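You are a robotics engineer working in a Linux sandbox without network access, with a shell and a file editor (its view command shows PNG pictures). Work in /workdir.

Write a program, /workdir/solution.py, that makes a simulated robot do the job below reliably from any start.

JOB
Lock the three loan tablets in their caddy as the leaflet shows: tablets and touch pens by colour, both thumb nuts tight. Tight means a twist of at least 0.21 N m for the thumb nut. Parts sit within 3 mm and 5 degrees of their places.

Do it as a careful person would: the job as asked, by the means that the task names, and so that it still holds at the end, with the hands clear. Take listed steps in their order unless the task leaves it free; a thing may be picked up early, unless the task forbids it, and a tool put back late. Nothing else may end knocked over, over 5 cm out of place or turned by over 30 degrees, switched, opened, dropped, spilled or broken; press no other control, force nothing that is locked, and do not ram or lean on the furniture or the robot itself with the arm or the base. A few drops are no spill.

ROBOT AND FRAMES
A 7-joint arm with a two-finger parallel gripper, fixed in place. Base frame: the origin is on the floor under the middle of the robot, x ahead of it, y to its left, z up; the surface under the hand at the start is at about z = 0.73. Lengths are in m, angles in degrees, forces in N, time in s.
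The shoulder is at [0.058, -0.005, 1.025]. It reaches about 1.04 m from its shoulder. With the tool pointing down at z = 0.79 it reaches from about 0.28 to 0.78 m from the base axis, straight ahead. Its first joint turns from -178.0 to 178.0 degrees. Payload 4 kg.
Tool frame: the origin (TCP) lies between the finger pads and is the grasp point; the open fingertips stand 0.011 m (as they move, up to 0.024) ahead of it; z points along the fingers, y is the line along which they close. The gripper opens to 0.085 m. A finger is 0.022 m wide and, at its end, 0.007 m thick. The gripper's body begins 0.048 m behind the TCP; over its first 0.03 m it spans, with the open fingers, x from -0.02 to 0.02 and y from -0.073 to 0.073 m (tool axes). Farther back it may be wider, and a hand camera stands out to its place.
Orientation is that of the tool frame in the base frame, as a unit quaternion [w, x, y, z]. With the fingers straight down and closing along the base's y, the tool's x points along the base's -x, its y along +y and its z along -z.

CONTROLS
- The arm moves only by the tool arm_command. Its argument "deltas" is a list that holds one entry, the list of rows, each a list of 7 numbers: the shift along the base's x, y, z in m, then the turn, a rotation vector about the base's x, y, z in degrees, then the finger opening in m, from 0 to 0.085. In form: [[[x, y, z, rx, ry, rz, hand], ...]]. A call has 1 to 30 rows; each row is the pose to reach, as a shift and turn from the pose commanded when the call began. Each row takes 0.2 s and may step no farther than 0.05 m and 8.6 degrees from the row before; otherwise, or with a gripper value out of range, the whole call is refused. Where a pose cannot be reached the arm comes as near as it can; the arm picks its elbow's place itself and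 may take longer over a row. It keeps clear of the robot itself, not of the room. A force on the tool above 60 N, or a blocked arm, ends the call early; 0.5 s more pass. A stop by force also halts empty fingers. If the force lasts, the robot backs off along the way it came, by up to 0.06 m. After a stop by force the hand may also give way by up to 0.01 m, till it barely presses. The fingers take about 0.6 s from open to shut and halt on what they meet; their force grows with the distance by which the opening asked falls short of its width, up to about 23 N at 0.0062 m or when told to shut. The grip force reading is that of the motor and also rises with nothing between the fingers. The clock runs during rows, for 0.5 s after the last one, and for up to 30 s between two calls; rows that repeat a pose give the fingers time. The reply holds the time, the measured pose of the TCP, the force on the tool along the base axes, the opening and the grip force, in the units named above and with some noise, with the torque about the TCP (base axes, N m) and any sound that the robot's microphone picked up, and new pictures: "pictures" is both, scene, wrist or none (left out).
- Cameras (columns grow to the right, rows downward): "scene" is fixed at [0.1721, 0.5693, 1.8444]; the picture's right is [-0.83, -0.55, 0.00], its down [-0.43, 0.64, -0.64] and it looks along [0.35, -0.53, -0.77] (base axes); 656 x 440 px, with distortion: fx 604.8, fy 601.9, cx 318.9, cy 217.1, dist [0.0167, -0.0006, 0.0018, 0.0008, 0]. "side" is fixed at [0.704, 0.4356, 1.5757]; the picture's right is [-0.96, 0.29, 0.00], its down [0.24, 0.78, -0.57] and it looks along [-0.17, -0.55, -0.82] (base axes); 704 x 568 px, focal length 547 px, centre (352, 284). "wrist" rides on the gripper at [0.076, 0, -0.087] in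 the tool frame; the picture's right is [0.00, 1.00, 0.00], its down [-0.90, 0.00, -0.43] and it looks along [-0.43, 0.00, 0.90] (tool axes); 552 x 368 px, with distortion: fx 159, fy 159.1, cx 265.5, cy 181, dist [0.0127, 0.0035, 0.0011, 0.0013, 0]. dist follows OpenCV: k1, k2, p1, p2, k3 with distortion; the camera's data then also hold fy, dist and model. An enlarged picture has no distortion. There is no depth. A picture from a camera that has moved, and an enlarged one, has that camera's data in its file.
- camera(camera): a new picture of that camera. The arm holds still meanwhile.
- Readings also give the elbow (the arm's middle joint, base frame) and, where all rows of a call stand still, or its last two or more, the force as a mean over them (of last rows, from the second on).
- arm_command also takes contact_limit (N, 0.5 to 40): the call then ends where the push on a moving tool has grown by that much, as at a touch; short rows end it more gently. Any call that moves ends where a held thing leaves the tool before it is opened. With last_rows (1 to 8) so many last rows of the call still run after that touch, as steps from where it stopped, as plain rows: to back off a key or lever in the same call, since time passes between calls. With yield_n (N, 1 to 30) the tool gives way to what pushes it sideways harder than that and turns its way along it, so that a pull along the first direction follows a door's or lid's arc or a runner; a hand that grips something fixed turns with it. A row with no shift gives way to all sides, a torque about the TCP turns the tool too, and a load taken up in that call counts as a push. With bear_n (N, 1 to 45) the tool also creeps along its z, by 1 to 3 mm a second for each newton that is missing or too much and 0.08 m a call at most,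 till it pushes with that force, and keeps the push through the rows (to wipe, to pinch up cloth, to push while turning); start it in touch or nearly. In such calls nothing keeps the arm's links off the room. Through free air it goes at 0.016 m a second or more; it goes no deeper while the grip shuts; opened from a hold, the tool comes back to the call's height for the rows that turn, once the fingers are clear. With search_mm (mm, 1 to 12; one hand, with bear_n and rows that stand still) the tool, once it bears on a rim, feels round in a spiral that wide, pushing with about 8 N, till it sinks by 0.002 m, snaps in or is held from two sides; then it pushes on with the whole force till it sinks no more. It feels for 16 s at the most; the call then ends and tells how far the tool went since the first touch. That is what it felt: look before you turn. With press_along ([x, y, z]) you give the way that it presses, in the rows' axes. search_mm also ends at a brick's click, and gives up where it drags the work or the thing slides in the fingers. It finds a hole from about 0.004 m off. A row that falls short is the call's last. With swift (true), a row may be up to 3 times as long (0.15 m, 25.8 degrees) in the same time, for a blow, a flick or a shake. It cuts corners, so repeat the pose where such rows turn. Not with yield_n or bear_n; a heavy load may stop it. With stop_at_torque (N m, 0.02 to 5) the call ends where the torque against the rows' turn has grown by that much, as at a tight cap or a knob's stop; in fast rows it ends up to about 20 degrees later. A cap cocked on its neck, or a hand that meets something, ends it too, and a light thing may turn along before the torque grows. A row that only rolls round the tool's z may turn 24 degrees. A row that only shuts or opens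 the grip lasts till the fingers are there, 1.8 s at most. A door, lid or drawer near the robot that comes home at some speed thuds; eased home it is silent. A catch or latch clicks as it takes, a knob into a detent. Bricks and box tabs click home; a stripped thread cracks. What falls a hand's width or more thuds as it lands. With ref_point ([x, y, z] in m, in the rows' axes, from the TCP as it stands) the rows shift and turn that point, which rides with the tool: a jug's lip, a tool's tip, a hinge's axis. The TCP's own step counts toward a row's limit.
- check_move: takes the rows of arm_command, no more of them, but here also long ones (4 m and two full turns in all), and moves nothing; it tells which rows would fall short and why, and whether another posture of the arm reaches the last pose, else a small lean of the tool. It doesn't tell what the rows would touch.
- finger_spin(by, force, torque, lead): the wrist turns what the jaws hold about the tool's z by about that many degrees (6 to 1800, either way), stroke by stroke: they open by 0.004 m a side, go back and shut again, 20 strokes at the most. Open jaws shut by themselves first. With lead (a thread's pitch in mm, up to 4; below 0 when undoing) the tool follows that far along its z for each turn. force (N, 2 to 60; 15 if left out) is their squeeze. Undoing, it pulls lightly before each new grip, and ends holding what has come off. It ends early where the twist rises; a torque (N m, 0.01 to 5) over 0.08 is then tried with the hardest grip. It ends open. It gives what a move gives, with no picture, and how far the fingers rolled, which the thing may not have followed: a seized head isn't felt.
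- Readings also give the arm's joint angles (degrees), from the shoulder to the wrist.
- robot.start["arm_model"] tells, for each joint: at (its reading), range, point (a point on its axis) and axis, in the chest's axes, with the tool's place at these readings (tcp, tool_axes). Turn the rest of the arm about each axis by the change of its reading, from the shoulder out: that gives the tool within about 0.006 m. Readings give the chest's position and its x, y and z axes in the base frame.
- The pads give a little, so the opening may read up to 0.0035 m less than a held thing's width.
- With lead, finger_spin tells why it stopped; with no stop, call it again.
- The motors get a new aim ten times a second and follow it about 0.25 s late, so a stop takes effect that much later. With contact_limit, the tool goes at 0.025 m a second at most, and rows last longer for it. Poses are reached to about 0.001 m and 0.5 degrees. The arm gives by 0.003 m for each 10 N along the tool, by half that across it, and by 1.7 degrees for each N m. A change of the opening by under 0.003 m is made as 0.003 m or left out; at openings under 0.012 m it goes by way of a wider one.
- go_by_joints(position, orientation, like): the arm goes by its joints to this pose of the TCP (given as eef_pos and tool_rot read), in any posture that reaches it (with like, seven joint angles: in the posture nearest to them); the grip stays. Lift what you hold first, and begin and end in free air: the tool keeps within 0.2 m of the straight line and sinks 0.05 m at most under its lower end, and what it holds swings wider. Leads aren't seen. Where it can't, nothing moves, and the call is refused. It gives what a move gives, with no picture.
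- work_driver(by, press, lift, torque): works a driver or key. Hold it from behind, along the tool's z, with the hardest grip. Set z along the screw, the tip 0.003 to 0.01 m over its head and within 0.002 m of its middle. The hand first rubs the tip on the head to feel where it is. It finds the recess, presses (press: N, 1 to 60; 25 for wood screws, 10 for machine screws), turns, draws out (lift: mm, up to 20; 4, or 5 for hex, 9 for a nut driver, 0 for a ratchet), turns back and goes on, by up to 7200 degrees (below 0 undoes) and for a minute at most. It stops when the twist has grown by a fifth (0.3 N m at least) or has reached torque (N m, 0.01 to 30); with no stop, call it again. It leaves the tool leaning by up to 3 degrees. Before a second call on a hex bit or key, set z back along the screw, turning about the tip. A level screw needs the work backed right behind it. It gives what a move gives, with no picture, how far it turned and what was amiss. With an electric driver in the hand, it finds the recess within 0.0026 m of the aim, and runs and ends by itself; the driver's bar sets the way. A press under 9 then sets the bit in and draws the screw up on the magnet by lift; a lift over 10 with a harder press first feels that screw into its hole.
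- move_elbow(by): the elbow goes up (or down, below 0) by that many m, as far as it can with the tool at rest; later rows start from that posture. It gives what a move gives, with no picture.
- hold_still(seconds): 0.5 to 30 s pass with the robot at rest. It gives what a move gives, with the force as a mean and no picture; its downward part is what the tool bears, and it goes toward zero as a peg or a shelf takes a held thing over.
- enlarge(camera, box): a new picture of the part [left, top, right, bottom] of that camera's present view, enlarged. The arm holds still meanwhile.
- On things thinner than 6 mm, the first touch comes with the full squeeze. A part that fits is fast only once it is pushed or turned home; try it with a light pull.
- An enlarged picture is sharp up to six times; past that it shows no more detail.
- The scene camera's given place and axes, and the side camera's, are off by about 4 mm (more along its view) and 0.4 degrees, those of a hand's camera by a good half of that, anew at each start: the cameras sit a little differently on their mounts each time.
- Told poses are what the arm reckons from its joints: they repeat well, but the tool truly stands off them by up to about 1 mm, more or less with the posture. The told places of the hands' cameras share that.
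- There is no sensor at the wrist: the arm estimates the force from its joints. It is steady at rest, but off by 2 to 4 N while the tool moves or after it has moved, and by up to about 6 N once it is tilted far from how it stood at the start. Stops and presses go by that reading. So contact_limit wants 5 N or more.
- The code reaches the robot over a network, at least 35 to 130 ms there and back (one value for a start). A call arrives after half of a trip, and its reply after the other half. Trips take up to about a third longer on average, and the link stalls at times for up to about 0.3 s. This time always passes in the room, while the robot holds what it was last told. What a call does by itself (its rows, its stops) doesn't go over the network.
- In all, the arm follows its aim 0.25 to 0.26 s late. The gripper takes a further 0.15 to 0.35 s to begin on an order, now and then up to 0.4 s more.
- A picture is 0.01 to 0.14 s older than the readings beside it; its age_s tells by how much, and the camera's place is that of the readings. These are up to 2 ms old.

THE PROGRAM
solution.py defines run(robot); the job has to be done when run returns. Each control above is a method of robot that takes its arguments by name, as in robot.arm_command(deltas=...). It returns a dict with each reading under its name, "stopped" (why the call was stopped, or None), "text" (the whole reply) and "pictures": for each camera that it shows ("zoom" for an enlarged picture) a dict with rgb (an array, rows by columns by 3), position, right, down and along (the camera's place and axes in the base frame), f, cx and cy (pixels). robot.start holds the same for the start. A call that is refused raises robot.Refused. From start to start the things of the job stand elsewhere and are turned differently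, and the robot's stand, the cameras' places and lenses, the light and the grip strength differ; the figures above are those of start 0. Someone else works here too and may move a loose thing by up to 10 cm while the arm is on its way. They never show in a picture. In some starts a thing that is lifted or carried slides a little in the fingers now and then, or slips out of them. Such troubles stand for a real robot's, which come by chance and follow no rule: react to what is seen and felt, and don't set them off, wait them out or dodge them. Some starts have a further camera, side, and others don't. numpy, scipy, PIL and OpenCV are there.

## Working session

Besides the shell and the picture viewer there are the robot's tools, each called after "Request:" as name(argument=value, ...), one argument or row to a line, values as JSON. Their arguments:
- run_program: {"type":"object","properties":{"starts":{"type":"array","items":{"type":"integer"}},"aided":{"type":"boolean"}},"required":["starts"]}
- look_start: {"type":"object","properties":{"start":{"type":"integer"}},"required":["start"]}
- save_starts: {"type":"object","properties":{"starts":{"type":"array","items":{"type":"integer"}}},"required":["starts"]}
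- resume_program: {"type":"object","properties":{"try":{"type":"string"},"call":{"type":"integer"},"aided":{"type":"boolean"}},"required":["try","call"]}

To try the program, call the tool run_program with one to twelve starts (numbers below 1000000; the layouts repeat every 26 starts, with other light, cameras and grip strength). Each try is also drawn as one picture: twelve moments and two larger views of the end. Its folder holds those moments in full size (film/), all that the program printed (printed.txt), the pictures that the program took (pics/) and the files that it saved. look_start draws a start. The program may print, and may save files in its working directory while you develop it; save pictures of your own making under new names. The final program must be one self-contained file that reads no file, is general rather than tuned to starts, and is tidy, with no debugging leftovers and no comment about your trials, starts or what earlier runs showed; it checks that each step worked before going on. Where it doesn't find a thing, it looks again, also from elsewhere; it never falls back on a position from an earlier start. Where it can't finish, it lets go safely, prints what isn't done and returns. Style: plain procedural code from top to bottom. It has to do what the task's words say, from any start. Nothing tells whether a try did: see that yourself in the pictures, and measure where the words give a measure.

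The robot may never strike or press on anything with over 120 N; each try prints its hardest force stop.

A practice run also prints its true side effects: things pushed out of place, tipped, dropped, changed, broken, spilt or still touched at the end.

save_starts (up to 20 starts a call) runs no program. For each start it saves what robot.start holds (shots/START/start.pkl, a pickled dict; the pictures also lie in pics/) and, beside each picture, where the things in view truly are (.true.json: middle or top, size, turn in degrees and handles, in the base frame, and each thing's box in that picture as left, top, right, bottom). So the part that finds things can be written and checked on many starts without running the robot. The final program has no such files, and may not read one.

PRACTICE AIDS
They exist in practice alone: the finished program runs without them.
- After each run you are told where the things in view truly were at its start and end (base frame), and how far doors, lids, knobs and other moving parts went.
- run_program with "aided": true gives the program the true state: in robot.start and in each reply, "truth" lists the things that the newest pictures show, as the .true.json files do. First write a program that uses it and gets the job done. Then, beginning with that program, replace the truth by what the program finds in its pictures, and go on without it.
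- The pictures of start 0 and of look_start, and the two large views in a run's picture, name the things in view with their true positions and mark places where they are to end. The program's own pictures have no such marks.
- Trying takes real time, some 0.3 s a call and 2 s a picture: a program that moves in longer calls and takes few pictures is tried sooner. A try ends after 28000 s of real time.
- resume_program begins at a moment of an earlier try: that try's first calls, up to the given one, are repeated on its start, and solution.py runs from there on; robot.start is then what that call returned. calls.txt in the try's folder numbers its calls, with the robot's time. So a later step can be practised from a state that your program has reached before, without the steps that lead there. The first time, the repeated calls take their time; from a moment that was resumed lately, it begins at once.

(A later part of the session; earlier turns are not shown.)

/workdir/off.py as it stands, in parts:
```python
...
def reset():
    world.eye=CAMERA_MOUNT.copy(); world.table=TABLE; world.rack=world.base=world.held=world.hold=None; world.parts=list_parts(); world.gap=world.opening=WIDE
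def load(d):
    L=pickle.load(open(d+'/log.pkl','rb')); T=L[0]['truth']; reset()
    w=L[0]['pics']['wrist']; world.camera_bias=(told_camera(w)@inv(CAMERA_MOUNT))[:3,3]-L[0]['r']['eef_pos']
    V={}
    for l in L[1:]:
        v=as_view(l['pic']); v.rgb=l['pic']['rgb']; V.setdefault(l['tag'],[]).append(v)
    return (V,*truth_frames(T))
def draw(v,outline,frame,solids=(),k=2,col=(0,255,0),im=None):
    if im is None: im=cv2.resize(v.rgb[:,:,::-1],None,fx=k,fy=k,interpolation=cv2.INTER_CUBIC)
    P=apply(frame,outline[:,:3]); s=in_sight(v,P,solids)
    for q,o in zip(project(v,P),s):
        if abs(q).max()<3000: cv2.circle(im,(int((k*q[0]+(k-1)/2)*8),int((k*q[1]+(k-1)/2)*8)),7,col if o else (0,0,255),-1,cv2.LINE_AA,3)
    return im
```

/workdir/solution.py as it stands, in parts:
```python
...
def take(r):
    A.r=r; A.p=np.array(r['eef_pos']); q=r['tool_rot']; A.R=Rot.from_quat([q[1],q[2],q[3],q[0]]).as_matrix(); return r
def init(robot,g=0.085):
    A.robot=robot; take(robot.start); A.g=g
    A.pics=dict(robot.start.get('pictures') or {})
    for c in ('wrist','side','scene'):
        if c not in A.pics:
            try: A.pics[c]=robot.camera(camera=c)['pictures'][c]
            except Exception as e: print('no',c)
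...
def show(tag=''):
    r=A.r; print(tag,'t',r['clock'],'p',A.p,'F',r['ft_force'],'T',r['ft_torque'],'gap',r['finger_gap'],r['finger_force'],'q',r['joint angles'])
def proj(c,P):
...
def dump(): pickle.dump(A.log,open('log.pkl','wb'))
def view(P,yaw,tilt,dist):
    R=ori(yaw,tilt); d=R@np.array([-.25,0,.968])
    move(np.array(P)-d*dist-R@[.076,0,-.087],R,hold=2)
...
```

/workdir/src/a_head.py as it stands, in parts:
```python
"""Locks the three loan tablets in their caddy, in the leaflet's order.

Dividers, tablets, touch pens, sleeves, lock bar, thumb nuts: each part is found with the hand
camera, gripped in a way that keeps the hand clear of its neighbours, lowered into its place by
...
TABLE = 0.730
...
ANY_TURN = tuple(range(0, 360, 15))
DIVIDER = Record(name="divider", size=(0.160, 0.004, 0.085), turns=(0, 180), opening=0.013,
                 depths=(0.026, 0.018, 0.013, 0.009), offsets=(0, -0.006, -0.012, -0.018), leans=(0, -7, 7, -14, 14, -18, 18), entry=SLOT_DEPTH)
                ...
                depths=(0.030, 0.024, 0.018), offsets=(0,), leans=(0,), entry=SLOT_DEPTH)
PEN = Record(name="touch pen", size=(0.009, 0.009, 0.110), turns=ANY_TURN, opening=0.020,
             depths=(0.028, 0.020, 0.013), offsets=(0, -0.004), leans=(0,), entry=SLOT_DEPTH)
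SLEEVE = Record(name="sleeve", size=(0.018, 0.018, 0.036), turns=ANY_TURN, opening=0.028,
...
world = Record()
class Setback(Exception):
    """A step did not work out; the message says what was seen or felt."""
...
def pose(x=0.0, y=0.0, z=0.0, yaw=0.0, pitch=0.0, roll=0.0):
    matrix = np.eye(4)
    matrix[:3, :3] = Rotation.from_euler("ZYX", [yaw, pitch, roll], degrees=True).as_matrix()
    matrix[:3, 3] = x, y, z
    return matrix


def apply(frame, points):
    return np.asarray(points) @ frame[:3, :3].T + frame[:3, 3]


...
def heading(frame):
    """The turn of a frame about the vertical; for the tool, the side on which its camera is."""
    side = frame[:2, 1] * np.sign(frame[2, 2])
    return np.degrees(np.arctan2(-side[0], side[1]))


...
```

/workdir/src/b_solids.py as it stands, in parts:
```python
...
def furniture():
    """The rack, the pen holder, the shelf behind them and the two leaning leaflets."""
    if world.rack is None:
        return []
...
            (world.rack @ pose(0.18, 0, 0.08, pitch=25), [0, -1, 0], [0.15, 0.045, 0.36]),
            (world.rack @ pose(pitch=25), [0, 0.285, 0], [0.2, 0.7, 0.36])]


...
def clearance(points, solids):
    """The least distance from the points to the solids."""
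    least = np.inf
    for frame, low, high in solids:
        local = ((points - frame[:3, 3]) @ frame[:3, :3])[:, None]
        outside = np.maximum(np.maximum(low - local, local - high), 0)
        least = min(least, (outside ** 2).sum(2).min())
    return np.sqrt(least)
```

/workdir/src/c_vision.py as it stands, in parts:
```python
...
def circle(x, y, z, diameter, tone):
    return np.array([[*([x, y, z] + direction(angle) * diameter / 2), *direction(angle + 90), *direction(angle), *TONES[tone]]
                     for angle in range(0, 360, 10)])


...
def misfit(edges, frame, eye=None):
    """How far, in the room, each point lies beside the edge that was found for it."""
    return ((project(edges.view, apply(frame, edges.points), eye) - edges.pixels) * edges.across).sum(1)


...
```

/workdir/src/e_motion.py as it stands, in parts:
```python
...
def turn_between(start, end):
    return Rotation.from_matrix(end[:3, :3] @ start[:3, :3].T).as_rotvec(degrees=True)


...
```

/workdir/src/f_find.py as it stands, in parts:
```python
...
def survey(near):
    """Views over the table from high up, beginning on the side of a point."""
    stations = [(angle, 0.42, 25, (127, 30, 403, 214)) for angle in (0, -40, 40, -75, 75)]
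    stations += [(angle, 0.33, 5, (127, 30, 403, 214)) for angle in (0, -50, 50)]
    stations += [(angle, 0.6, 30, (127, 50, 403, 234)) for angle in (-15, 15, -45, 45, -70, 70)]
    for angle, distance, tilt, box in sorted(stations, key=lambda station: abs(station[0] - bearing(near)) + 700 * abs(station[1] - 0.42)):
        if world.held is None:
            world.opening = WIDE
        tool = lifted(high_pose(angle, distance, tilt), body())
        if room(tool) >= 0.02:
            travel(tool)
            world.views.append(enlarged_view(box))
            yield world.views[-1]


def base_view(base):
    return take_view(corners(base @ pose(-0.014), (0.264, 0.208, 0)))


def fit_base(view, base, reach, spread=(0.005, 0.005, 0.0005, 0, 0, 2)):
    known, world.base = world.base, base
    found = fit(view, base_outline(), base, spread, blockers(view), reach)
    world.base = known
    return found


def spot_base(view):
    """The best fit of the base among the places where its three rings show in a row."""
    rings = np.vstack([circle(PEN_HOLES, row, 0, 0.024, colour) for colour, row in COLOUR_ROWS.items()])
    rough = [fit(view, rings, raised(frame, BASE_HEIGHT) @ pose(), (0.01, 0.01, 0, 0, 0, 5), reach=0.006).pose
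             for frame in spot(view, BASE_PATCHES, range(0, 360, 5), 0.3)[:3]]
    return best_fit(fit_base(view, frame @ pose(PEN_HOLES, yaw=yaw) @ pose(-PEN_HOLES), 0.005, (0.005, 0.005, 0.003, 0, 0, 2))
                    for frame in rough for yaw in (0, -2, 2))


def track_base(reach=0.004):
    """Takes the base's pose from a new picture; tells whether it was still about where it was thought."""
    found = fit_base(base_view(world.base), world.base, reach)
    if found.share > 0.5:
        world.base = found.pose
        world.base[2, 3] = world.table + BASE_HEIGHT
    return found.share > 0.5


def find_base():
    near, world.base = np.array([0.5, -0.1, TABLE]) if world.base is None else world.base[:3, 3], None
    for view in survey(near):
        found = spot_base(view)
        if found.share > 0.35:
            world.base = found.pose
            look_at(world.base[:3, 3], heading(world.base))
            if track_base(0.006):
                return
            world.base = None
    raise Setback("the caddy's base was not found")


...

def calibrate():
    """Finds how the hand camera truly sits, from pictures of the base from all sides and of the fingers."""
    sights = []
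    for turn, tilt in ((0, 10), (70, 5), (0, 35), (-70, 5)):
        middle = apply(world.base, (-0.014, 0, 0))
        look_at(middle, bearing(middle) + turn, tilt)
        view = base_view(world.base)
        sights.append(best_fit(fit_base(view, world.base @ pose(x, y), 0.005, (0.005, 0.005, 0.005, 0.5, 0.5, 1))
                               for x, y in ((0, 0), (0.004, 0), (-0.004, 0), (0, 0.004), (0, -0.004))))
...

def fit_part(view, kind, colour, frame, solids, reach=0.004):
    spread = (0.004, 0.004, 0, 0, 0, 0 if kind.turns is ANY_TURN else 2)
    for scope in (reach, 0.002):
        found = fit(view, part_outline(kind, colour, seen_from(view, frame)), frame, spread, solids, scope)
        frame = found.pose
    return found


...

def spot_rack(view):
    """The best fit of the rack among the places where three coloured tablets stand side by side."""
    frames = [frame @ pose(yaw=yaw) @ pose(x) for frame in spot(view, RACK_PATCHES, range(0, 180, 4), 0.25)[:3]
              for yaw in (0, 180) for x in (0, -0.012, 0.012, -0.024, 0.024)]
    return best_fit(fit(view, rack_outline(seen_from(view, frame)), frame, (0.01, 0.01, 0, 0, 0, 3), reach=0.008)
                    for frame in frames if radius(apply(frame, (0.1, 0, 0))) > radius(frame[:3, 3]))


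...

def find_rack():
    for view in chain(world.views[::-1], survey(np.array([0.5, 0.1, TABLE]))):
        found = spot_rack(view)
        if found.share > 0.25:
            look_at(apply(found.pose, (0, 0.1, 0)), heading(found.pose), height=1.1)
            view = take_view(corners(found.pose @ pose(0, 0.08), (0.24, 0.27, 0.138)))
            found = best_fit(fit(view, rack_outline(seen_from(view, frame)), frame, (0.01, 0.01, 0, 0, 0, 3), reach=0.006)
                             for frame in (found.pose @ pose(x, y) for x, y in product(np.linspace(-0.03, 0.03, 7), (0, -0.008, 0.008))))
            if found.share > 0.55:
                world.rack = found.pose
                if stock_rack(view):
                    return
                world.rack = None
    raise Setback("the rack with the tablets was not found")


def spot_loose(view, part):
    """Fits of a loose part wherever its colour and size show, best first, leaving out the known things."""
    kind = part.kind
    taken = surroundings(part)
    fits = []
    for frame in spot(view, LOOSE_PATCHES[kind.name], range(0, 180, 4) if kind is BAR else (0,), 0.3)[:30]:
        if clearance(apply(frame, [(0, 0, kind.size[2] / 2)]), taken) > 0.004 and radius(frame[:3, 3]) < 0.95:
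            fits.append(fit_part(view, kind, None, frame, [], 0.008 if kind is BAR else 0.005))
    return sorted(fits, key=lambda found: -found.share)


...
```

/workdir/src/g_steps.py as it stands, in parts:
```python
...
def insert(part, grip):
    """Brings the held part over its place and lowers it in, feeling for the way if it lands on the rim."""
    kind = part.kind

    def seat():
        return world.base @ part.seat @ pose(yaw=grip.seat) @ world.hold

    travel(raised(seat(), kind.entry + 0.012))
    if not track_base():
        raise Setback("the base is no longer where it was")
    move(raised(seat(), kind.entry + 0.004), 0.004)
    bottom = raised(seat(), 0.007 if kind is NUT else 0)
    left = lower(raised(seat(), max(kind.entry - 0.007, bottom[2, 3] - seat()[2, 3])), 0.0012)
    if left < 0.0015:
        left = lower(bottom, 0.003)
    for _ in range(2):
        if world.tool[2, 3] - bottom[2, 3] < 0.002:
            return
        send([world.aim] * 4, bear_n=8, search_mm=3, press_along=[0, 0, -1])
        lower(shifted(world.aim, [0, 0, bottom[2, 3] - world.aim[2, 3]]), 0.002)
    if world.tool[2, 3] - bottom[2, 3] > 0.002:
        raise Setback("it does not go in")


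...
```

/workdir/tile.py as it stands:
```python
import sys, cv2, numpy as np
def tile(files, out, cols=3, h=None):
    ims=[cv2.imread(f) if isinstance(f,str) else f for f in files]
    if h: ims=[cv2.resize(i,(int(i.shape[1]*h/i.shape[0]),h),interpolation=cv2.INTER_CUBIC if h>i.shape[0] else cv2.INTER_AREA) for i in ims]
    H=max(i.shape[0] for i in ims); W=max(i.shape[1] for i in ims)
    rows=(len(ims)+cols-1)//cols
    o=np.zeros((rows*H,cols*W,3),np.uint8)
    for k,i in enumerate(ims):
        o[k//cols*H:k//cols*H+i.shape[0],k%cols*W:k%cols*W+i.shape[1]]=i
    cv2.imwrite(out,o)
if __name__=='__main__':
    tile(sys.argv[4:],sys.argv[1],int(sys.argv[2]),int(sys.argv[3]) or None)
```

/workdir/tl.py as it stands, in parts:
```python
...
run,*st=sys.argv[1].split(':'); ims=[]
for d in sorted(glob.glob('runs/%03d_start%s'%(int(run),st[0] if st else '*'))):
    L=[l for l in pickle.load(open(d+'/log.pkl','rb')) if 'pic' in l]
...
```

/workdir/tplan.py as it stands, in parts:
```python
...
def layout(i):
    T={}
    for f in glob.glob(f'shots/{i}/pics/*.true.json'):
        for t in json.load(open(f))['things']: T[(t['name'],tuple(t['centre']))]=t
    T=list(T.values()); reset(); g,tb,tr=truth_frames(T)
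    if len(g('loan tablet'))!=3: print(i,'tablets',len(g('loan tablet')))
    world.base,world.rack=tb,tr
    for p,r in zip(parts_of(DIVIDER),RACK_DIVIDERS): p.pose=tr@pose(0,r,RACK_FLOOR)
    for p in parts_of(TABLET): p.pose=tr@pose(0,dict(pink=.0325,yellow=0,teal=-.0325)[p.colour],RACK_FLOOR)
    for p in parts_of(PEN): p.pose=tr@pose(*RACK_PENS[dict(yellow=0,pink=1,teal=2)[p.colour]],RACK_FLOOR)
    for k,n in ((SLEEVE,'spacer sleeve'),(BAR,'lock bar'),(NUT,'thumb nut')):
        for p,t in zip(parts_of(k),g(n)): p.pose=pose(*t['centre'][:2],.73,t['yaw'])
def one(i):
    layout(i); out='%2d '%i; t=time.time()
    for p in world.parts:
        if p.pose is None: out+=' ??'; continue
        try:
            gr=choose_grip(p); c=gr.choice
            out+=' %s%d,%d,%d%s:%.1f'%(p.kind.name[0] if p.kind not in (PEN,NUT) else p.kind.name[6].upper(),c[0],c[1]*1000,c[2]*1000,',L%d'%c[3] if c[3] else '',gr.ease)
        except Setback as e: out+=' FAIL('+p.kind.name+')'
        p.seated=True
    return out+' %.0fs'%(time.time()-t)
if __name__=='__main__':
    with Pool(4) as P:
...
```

View /workdir/pics/t.png

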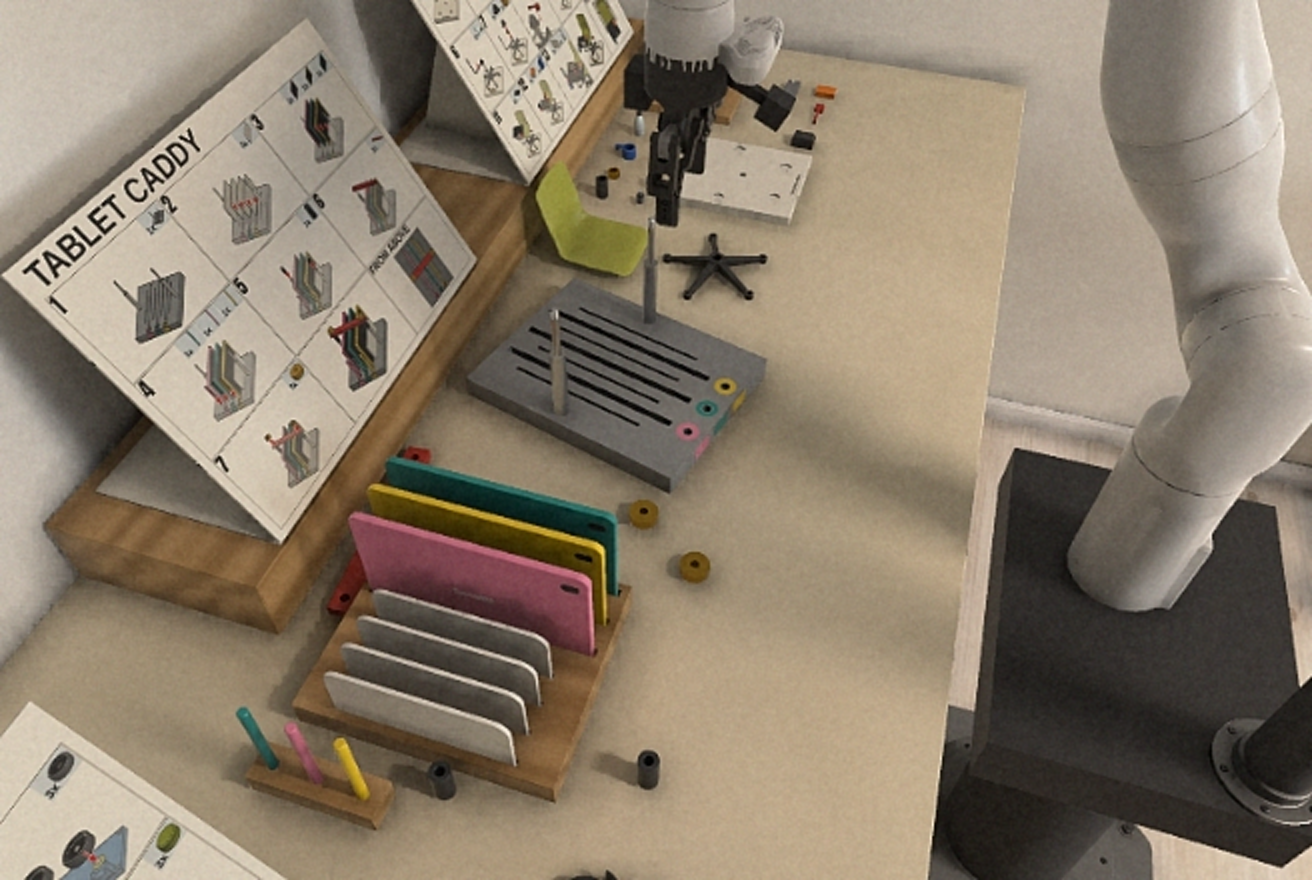

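```bash
cd /workdir && python3 - <<'E'
s=open('src/a_head.py').read()
s=s.replace('''    matrix = np.eye(4)
    matrix[:3, :3] = Rotation.from_euler("ZYX", [yaw, pitch, roll], degrees=True).as_matrix()
    matrix[:3, 3] = x, y, z
    return matrix
''','''    angles = np.radians([yaw, pitch, roll])
    (sy, sp, sr), (cy, cp, cr) = np.sin(angles).tolist(), np.cos(angles).tolist()
    return np.array([[cy * cp, cy * sp * sr - sy * cr, cy * sp * cr + sy * sr, x],
                     [sy * cp, sy * sp * sr + cy * cr, sy * sp * cr - cy * sr, y],
                     [-sp, cp * sr, cp * cr, z],
                     [0, 0, 0, 1]])
''')
s=s.replace("depths=(0.028, 0.020, 0.013)","depths=(0.028, 0.020, 0.014, 0.010)").replace("opening=0.020","opening=0.017").replace("opening=0.013","opening=0.012")
open('src/a_head.py','w').write(s)
s=open('src/b_solids.py').read()
s=s.replace('''        local = ((points - frame[:3, 3]) @ frame[:3, :3])[:, None]
        outside = np.maximum(np.maximum(low - local, local - high), 0)
        least = min(least, (outside ** 2).sum(2).min())
''','''        local = frame[:3, :3].T @ (points - frame[:3, 3]).T
        outside = np.maximum(np.maximum(np.array(low)[:, None] - local, local - np.array(high)[:, None]), 0)
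        least = min(least, (outside * outside).sum(0).min())
''')
s=s.replace('''    return [(world.rack, [[-0.117, -0.051, 0], [0.005, 0.19, 0], [0.175, -1, 0]],
             [[0.117, 0.157, 0.024], [0.125, 0.22, 0.03], [0.45, 0.09, 0.08]]),
''','''    return [(world.rack, [-0.117, -0.051, 0], [0.117, 0.157, 0.024]),
            (world.rack, [0.005, 0.19, 0], [0.125, 0.22, 0.03]),
            (world.rack, [0.175, -1, 0], [0.45, 0.09, 0.08]),
''')
open('src/b_solids.py','w').write(s)
E
cat > dev.py <<'E'


# ---- development logging (not part of the final program)
import pickle, time, traceback
np.set_printoptions(precision=1, suppress=True, linewidth=200)
LOG = []
OUT = open('dev.txt', 'w')
def say(*a):
    OUT.write('%6.1f ' % getattr(world, 'clock', 0) + ' '.join(str(x) for x in a) + '\n'); OUT.flush()
def dif(a, b):
    d = inv(b) @ a; return np.r_[d[:3, 3] * 1000, np.degrees(np.arctan2(d[1, 0], d[0, 0]))]
NAMES = {'divider': 'divider', 'tablet': 'loan tablet', 'touch pen': 'touch pen', 'sleeve': 'spacer sleeve', 'lock bar': 'lock bar', 'thumb nut': 'thumb nut'}
def true_off(kind, frame):
    c = apply(frame, (0, 0, kind.size[2] / 2))
    ts = [t for t in world.truth or [] if t['name'] == NAMES[kind.name]]
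    if not ts: return ''
    t = min(ts, key=lambda t: norm(t['centre'] - c))
    return 'TRUE %s tilt %s' % ((t['centre'] - c) @ frame[:3, :3] * 1000, t['tilt'])
class Spy:
    def __init__(self, robot): self.robot, self.start, self.Refused, self.n = robot, robot.start, robot.Refused, 0
    def __getattr__(self, name):
        def call(**kw):
            r = getattr(self.robot, name)(**kw); self.n += 1
            if 'clock' in r: world.clock = r['clock']; world.reply = r
            if r.get('truth') and name in ('enlarge', 'camera'): world.truth = r['truth']
            if name == 'enlarge': world.pic = r['pictures']['zoom']
            if r.get('stopped') or 'search_mm' in kw:
                say('   #%d' % self.n, name, [l for l in r['text'].split('\n') if not l.startswith(('clock', 'eef', 'tool_rot', 'ft_t', 'finger_', 'joint', 'elbow', 'chest', 'truth'))][:4])
            return r
        return call
def spy(name, after=None, before=None):
    inner = globals()[name]
    def outer(*a, **k):
        if before: before(*a, **k)
        t = time.process_time()
        r = inner(*a, **k)
        world.took = time.process_time() - t
        if after: after(r, *a, **k)
        return r
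    globals()[name] = outer
def _view(v, box):
    v.n = len(LOG); v.rgb = world.pic['rgb']
    stack = [f.name for f in traceback.extract_stack() if f.name not in ('outer', '_view', 'take_view', 'base_view', 'run', '<genexpr>', '<module>')]
    LOG.append(dict(tag='/'.join(stack[-2:]), rgb=world.pic['rgb'], lens=v.lens, tool=v.tool, eye=world.eye.copy(), gap=world.gap, truth=world.truth, call=world.robot.n, fits=[],
                    base=None if world.base is None else world.base.copy(), rack=world.rack, table=world.table, hold=world.hold, held=None if world.held is None else [p is world.held for p in world.parts].index(True),
                    parts=[(p.pose, p.seated) for p in world.parts]))
spy('enlarged_view', _view)
def _fit(r, view, outline, frame, spread, solids=(), reach=0):
    LOG[view.n]['fits'].append((r.share, outline.astype(np.float32), r.pose, None if r.edges is None else (r.edges.pixels.astype(np.float32), misfit(r.edges, r.pose).astype(np.float32))))
    LOG[view.n]['fits'] = sorted(LOG[view.n]['fits'], key=lambda f: -f[0])[:4]
spy('fit', _fit)
spy('fit_base', lambda r, view, base, *a: say('   v%d base' % view.n, dif(r.pose, base), '%.2f' % r.share) if len(a) == 1 else None)
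def _part(r, view, kind, colour, frame, solids, *a):
    if solids: say('   v%d' % view.n, kind.name, dif(r.pose, frame), '%.2f' % r.share, true_off(kind, r.pose))
spy('fit_part', _part)
def _cal(r):
    e = inv(CAMERA_MOUNT) @ world.eye; f = norm(e[:3, 2])
    say('calibrated', e[:3, 3] * 1000, np.round(Rotation.from_matrix(e[:3, :3] / [1, 1, f]).as_rotvec(degrees=True), 2).tolist(), 'f %.2f%% table %.1f' % (100 * f - 100, 1000 * (world.table - TABLE)), 'cpu %.1f' % world.took)
spy('calibrate', _cal)
spy('find_base', lambda r: say('base', world.base[:3, 3] * 1000, round(heading(world.base), 1), 'cpu %.1f' % world.took))
spy('find_rack', lambda r: say('rack', world.rack[:3, 3] * 1000, round(heading(world.rack), 1), 'cpu %.1f' % world.took))
spy('spot_rack', lambda r, view: say('   v%d spot rack %.2f' % (view.n, r.share)))
spy('spot_base', lambda r, view: say('   v%d spot base %.2f' % (view.n, r.share)))
spy('spot_loose', lambda r, view, part: say('   v%d spot' % view.n, part.kind.name, [(round(f.share, 2).item(), (f.pose[:2, 3] * 1000).astype(int).tolist()) for f in r[:4]]))
spy('choose_grip', lambda g, part: say('  grip', g.choice, g.start, g.seat, 'ease %.1f cpu %.1f' % (g.ease, world.took)))
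spy('install', before=lambda part: say('INSTALL', part.kind.name, part.colour, part.seat[:2, 3] * 1000, 'call', world.robot.n))
spy('take', lambda r, part, grip: say('  taken gap', world.gap, 'hold', (world.hold - grip.hold)[:3, 3] * 1000, 'q', world.joints, 'call', world.robot.n))
spy('lower', lambda r, target, step: say('   lowered, left %.1f' % (1000 * r), (inv(target) @ world.tool)[:2, 3] * 1000, np.round(turn_between(target, world.tool), 2).tolist(), 'F', world.reply['ft_force'], 'call', world.robot.n))
def _base(r, *a):
    if world.held is not None: say('   held', true_off(world.held.kind, world.tool @ inv(world.hold)), 'q', world.joints)
spy('track_base', _base)
_print = print
def print(*a): say('PRINT', *a); _print(*a)
_run = run
def run(robot):
    world.truth = robot.start.get('truth')
    try: _run(Spy(robot))
    except Exception: print(traceback.format_exc()[-900:])
    say('END'); pickle.dump(LOG, open('log.pkl', 'wb'))
E
cat > build.sh <<'E'
#!/bin/sh
# build.sh [extra files]: joins src/*.py (and dev files) into solution.py
cd /workdir && cat src/[a-z]_*.py "$@" > solution.py && python3 -m py_compile solution.py && wc -l solution.py
E
cat > stop1.py <<'E'
def install(part): raise Setback('stop')
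E
export OMP_NUM_THREADS=1 OPENBLAS_NUM_THREADS=1; time python3 tplan.py 3 0;  sh build.sh stop1.py dev.py
```

```text
 3  d32,18,-18:3.0 d40,18,-18:3.1 d8,13,0:4.0 d8,18,0,L-18:3.9 t-8,30,0:3.2 t0,30,0:3.1 t-8,30,0:3.2 P8,10,0:3.7 P16,10,0:2.8 P8,10,0:3.9 s0,22,0:4.0 s16,22,0:4.0 l0,9,0:3.7 N-8,11,0:4.0 N0,11,0:3.9 14s
 0  d32,18,-18:3.2 d32,18,-18:3.3 d8,13,0:4.0 d8,18,0,L-18:4.0 t16,30,0:4.0 t8,30,0:4.0 t16,30,0:3.9 P8,28,0:4.0 P8,28,0:3.9 P0,28,-4:3.9 s16,10,0:4.0 s16,22,-4:4.0 l-8,9,0:3.8 N8,11,0:3.9 N0,11,0:4.0 9s
1149 solution.py
real	0m16.028s
user	0m19.280s
sys	0m0.192s
```

Request:
run_program(
  starts=[0,3],
  aided=true,
)

```text
start 0: the program ran to its end; ended at 82 s after 28 calls; force stops 0; side effects: none; picture: runs/020_start0/film.png
truly, at the start (base frame, m): caddy base middle [0.627, -0.327, 0.815], turned -90.0 degrees; loan tablet middle [0.605, -0.017, 0.803], turned -90.0 degrees; loan tablet middle [0.605, 0.015, 0.803], turned -90.0 degrees; loan tablet middle [0.605, 0.048, 0.803], turned -90.0 degrees; divider middle [0.605, 0.08, 0.776], turned -90.0 degrees; divider middle [0.605, 0.107, 0.776], turned -90.0 degrees; divider middle [0.605, 0.134, 0.776], turned -90.0 degrees; divider middle [0.605, 0.161, 0.776], turned -90.0 degrees; touch pen middle [0.63, 0.22, 0.789], turned -90.0 degrees; touch pen middle [0.67, 0.22, 0.789], turned -90.0 degrees; touch pen middle [0.71, 0.22, 0.789], turned -90.0 degrees; lock bar middle [0.652, -0.162, 0.736], turned 9.0 degrees; spacer sleeve middle [0.744, 0.222, 0.748], turned 137.0 degrees; spacer sleeve middle [0.739, 0.18, 0.748], turned -32.0 degrees; thumb nut middle [0.429, -0.193, 0.737], turned 105.0 degrees; thumb nut middle [0.445, -0.104, 0.737], turned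 -85.0 degrees
truly, at the end (base frame, m): caddy base middle [0.627, -0.327, 0.815], turned -90.0 degrees; loan tablet middle [0.605, -0.017, 0.803], turned -90.0 degrees; loan tablet middle [0.605, 0.015, 0.803], turned -90.0 degrees; loan tablet middle [0.605, 0.048, 0.803], turned -90.0 degrees; divider middle [0.605, 0.08, 0.776], turned -90.0 degrees; divider middle [0.605, 0.107, 0.776], turned -90.0 degrees; divider middle [0.605, 0.134, 0.776], turned -90.0 degrees; divider middle [0.605, 0.161, 0.776], turned -90.0 degrees; touch pen middle [0.63, 0.22, 0.789], turned -90.0 degrees; touch pen middle [0.67, 0.22, 0.789], turned -90.0 degrees; touch pen middle [0.71, 0.22, 0.789], turned -90.0 degrees; lock bar middle [0.652, -0.162, 0.736], turned 9.0 degrees; spacer sleeve middle [0.744, 0.222, 0.748], turned 137.0 degrees; spacer sleeve middle [0.739, 0.18, 0.748], turned -32.0 degrees; thumb nut middle [0.429, -0.193, 0.737], turned 105.0 degrees; thumb nut middle [0.445, -0.104, 0.737], turned -85.0 degrees
Traceback (most recent call last):
  File "solution.py", line 1147, in run
    try: _run(Spy(robot))
         ~~~~^^^^^^^^^^^^
  File "solution.py", line 1065, in run
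    locate(part)
    ~~~~~~^^^^^^
  File "solution.py", line 833, in locate
    for found in spot_loose(view, part)[:3]:
                 ~~~~~~~~~~^^^^^^^^^^^^
  File "solution.py", line 1108, in outer
    if after: after(r, *a, **k)
              ~~~~~^^^^^^^^^^^^
  File "solution.py", line 1134, in <lambda>
    spy('spot_loose', lambda r, view, part: say('   v%d spot' % view.n, part.kind.name, [(round(f.share, 2).item(), (f.pose[:2, 3] * 1000).astype(int).tolist()) for f in r[:4]]))
                                                                                          ^^^^^^^^^^^^^^^^^^^^^^
AttributeError: 'float' object has no attribute 'item'

start 3: the program ran to its end; ended at 262 s after 73 calls; force stops 0; side effects: none; picture: runs/020_start3/film.png
truly, at the start (base frame, m): caddy base middle [0.608, -0.114, 0.815], turned 82.0 degrees; loan tablet middle [0.605, 0.183, 0.803], turned -90.0 degrees; loan tablet middle [0.605, 0.215, 0.803], turned -90.0 degrees; loan tablet middle [0.605, 0.248, 0.803], turned -90.0 degrees; divider middle [0.605, 0.28, 0.776], turned -90.0 degrees; divider middle [0.605, 0.307, 0.776], turned -90.0 degrees; divider middle [0.605, 0.334, 0.776], turned -90.0 degrees; divider middle [0.605, 0.361, 0.776], turned -90.0 degrees; touch pen middle [0.63, 0.42, 0.789], turned -90.0 degrees; touch pen middle [0.67, 0.42, 0.789], turned -90.0 degrees; touch pen middle [0.71, 0.42, 0.789], turned -90.0 degrees; lock bar middle [0.459, 0.058, 0.736], turned -177.0 degrees; spacer sleeve middle [0.441, 0.296, 0.748], turned -86.0 degrees; spacer sleeve middle [0.745, 0.31, 0.748], turned -104.0 degrees; thumb nut middle [0.317, 0.07, 0.737], turned -70.0 degrees; thumb nut middle [0.588, 0.131, 0.737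], turned 43.0 degrees
truly, at the end (base frame, m): caddy base middle [0.608, -0.114, 0.815], turned 82.0 degrees; loan tablet middle [0.605, 0.183, 0.803], turned -90.0 degrees; loan tablet middle [0.605, 0.215, 0.803], turned -90.0 degrees; loan tablet middle [0.605, 0.248, 0.803], turned -90.0 degrees; divider middle [0.605, 0.28, 0.776], turned -90.0 degrees; divider middle [0.605, 0.307, 0.776], turned -90.0 degrees; divider middle [0.605, 0.334, 0.776], turned -90.0 degrees; divider middle [0.605, 0.361, 0.776], turned -90.0 degrees; touch pen middle [0.63, 0.42, 0.789], turned -90.0 degrees; touch pen middle [0.67, 0.42, 0.789], turned -90.0 degrees; touch pen middle [0.71, 0.42, 0.789], turned -90.0 degrees; lock bar middle [0.459, 0.058, 0.736], turned -177.0 degrees; spacer sleeve middle [0.441, 0.296, 0.748], turned -86.0 degrees; spacer sleeve middle [0.745, 0.31, 0.748], turned -104.0 degrees; thumb nut middle [0.317, 0.07, 0.737], turned -70.0 degrees; thumb nut middle [0.588, 0.131, 0.737], turned 43.0 degrees
Not done: it was not found
```

```bash
cd /workdir && wc -l src/*; cat runs/020_start0/dev.txt; cat runs/020_start3/dev.txt | cut -c1-170; cat > lv.py <<'E'
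"""lv.py RUN view[,view..] [cols] [height] [nofit]: shows logged views with their best fit"""
from off import *
def logged(d):
    if not d.startswith('runs'): d=glob.glob('runs/%03d_start%s'%(int(d.split(':')[0]),d.split(':')[1] if ':' in d else '*'))[0]
    return pickle.load(open(d+'/log.pkl','rb'))
def restore(l):
    reset(); world.eye,world.gap,world.base,world.rack,world.table,world.hold=[l[k] for k in ('eye','gap','base','rack','table','hold')]
    for p,(ps,st) in zip(world.parts,l['parts']): p.pose,p.seated=ps,st
    world.held=None if l['held'] is None else world.parts[l['held']]
    return Record(light=cv2.GaussianBlur((l['rgb'].astype(np.float32)/255)**2.2,(0,0),.8),rgb=l['rgb'],lens=l['lens'],tool=l['tool'])
def show(l,n,fits=True):
    v=restore(l); im=cv2.resize(v.rgb[:,:,::-1],None,fx=2,fy=2,interpolation=cv2.INTER_CUBIC)
    if fits and l['fits']:
        s,o,f,e=l['fits'][0]; draw(v,o,f,col=(255,128,0),im=im)
        if e is not None:
            for q,m in zip(*e): cv2.circle(im,(int((2*q[0]+.5)*8),int((2*q[1]+.5)*8)),8,(0,255,0) if abs(m)<.0005 else (0,0,255),-1,cv2.LINE_AA,3)
    cv2.putText(im,'%s %s %s'%(n,l['tag'],'%.2f'%l['fits'][0][0] if l['fits'] else ''),(5,30),0,1,(0,255,255),2)
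    return im
if __name__=='__main__':
    ims=[]
    for spec in sys.argv[1].split('+'):
        r,ns=spec.split('/'); L=logged(r)
        for n in ns.split(','):
            for k in (range(int(n.split('-')[0]),int(n.split('-')[1])+1) if '-' in n else [int(n)]): ims.append(show(L[k],k,len(sys.argv)<5))
    tile(ims,'pics/t.png',int(sys.argv[2]) if len(sys.argv)>2 else 3,int(sys.argv[3]) if len(sys.argv)>3 else 400)
E
```

```text
  130 src/a_head.py
   78 src/b_solids.py
  209 src/c_vision.py
   72 src/d_models.py
  158 src/e_motion.py
  196 src/f_find.py
  184 src/g_steps.py
   42 src/h_run.py
 1069 total
  12.6    v0 spot base 0.81
  22.4    v1 base [-1.8 -0.2 -1.5  0. ] 0.91
  22.4 base [ 642.1 -327.4  756. ] 0.3 cpu 4.2
  44.0 calibrated [ 0.2  0.2 -5.5] [-0.13, -0.1, 0.08] f 0.91% table 0.6 cpu 4.9
  44.0    v0 spot rack 0.66
  55.7 rack [606.3  15.7 730.6] -0.0 cpu 6.7
  55.7    v0 spot sleeve [(0.36, [738, 178]), (0.24, [618, 189]), (0.22, [417, 248]), (0.19, [480, 419])]
  61.6    v8 spot sleeve [(0.29, [738, 178]), (0.24, [417, 248]), (0.21, [618, 189]), (0.19, [423, 190])]
  66.6    v9 spot sleeve [(0.36, [737, 181]), (0.26, [863, 430]), (0.26, [415, 263]), (0.24, [262, 634])]
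  76.3    v10 spot sleeve [(0.32, [722, -632]), (0.26, [552, -459]), (0.25, [659, -705]), (0.22, [549, -569])]
  82.0 PRINT Traceback (most recent call last):
  File "solution.py", line 1147, in run
    try: _run(Spy(robot))
         ~~~~^^^^^^^^^^^^
  File "solution.py", line 1065, in run
    locate(part)
    ~~~~~~^^^^^^
  File "solution.py", line 833, in locate
    for found in spot_loose(view, part)[:3]:
                 ~~~~~~~~~~^^^^^^^^^^^^
  File "solution.py", line 1108, in outer
    if after: after(r, *a, **k)
              ~~~~~^^^^^^^^^^^^
  File "solution.py", line 1134, in <lambda>
    spy('spot_loose', lambda r, view, part: say('   v%d spot' % view.n, part.kind.name, [(round(f.share, 2).item(), (f.pose[:2, 3] * 1000).astype(int).tolist()) for f in r[:4]]))
                                                                                          ^^^^^^^^^^^^^^^^^^^^^^
AttributeError: 'float' object has no attribute 'item'

  82.0 END
  13.1    v0 spot base 0.88
  20.3    v1 base [-0.9  0.1 -0.6  0. ] 0.96
  20.3 base [ 597.  -110.3  756. ] 171.9 cpu 3.8
  41.0 calibrated [ 2.5  0.3 -1. ] [-0.14, -0.04, -0.1] f 1.04% table 0.5 cpu 4.9
  41.0    v0 spot rack 0.63
  66.0    v8 spot rack 0.62
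  85.5    v10 spot rack 0.62
  95.0 rack [605.8 215.4 730.5] -0.1 cpu 21.5
  95.0    v10 spot sleeve [(0.36, [440, 295]), (0.25, [485, 621]), (0.25, [411, 448]), (0.22, [458, 620])]
  95.0    v8 spot sleeve [(0.33, [442, 294]), (0.32, [415, 433]), (0.26, [715, -410]), (0.26, [707, 383])]
  95.0    v0 spot sleeve [(0.36, [442, 294]), (0.28, [665, -414]), (0.26, [557, -364]), (0.25, [493, -345])]
 105.7    v12 spot sleeve [(0.44, [440, 295]), (0.31, [296, 671]), (0.28, [484, 622]), (0.26, [412, 449])]
 111.3    v13 spot sleeve [(0.29, [442, 293]), (0.25, [493, -345]), (0.24, [595, -310]), (0.24, [556, -362])]
 120.3    v14 spot sleeve [(0.75, [-171, 800]), (0.35, [439, 296]), (0.26, [266, 833]), (0.26, [473, 634])]
 130.5    v15 sleeve [ 1.  -0.9  0.   0. ] 0.10 TRUE [ 611.4 -504.1   -0.5] tilt 0
 130.5    v15 spot sleeve []
 156.1    v16 spot sleeve [(0.36, [722, -436]), (0.29, [661, -598]), (0.28, [713, -535]), (0.25, [550, -274])]
 161.6    v17 spot sleeve [(0.33, [440, 294]), (0.31, [489, -273]), (0.26, [591, -310]), (0.26, [442, 391])]
 167.0    v18 spot sleeve [(0.42, [-80, 491]), (0.38, [440, 295]), (0.22, [409, 450]), (0.21, [195, 235])]
 180.0    v19 spot sleeve [(0.39, [471, -660]), (0.26, [537, -283]), (0.24, [536, -391]), (0.22, [470, -374])]
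 193.3    v20 spot sleeve [(0.49, [745, 309]), (0.24, [612, 489]), (0.18, [499, 411]), (0.17, [626, 393])]
 204.0    v21 spot sleeve [(0.33, [479, -364]), (0.26, [544, -275]), (0.24, [194, -236]), (0.24, [581, -328])]
 217.8    v22 spot sleeve [(0.25, [416, 457]), (0.25, [361, 860]), (0.25, [414, 422]), (0.24, [301, 679])]
 228.2    v23 spot sleeve [(0.28, [728, -433]), (0.22, [724, -529]), (0.18, [485, -396]), (0.17, [670, 49])]
 240.5    v24 spot sleeve [(0.28, [255, 833]), (0.26, [-116, 665]), (0.25, [385, 430]), (0.21, [486, 410])]
 257.3    v25 spot sleeve [(0.33, [718, -541]), (0.31, [724, -440]), (0.29, [556, -282]), (0.25, [556, -390])]
 261.9    v26 spot sleeve [(0.35, [482, -665]), (0.28, [582, -344]), (0.25, [708, -547]), (0.25, [652, -493])]
 261.9 PRINT Not done: it was not found
 261.9 END
```

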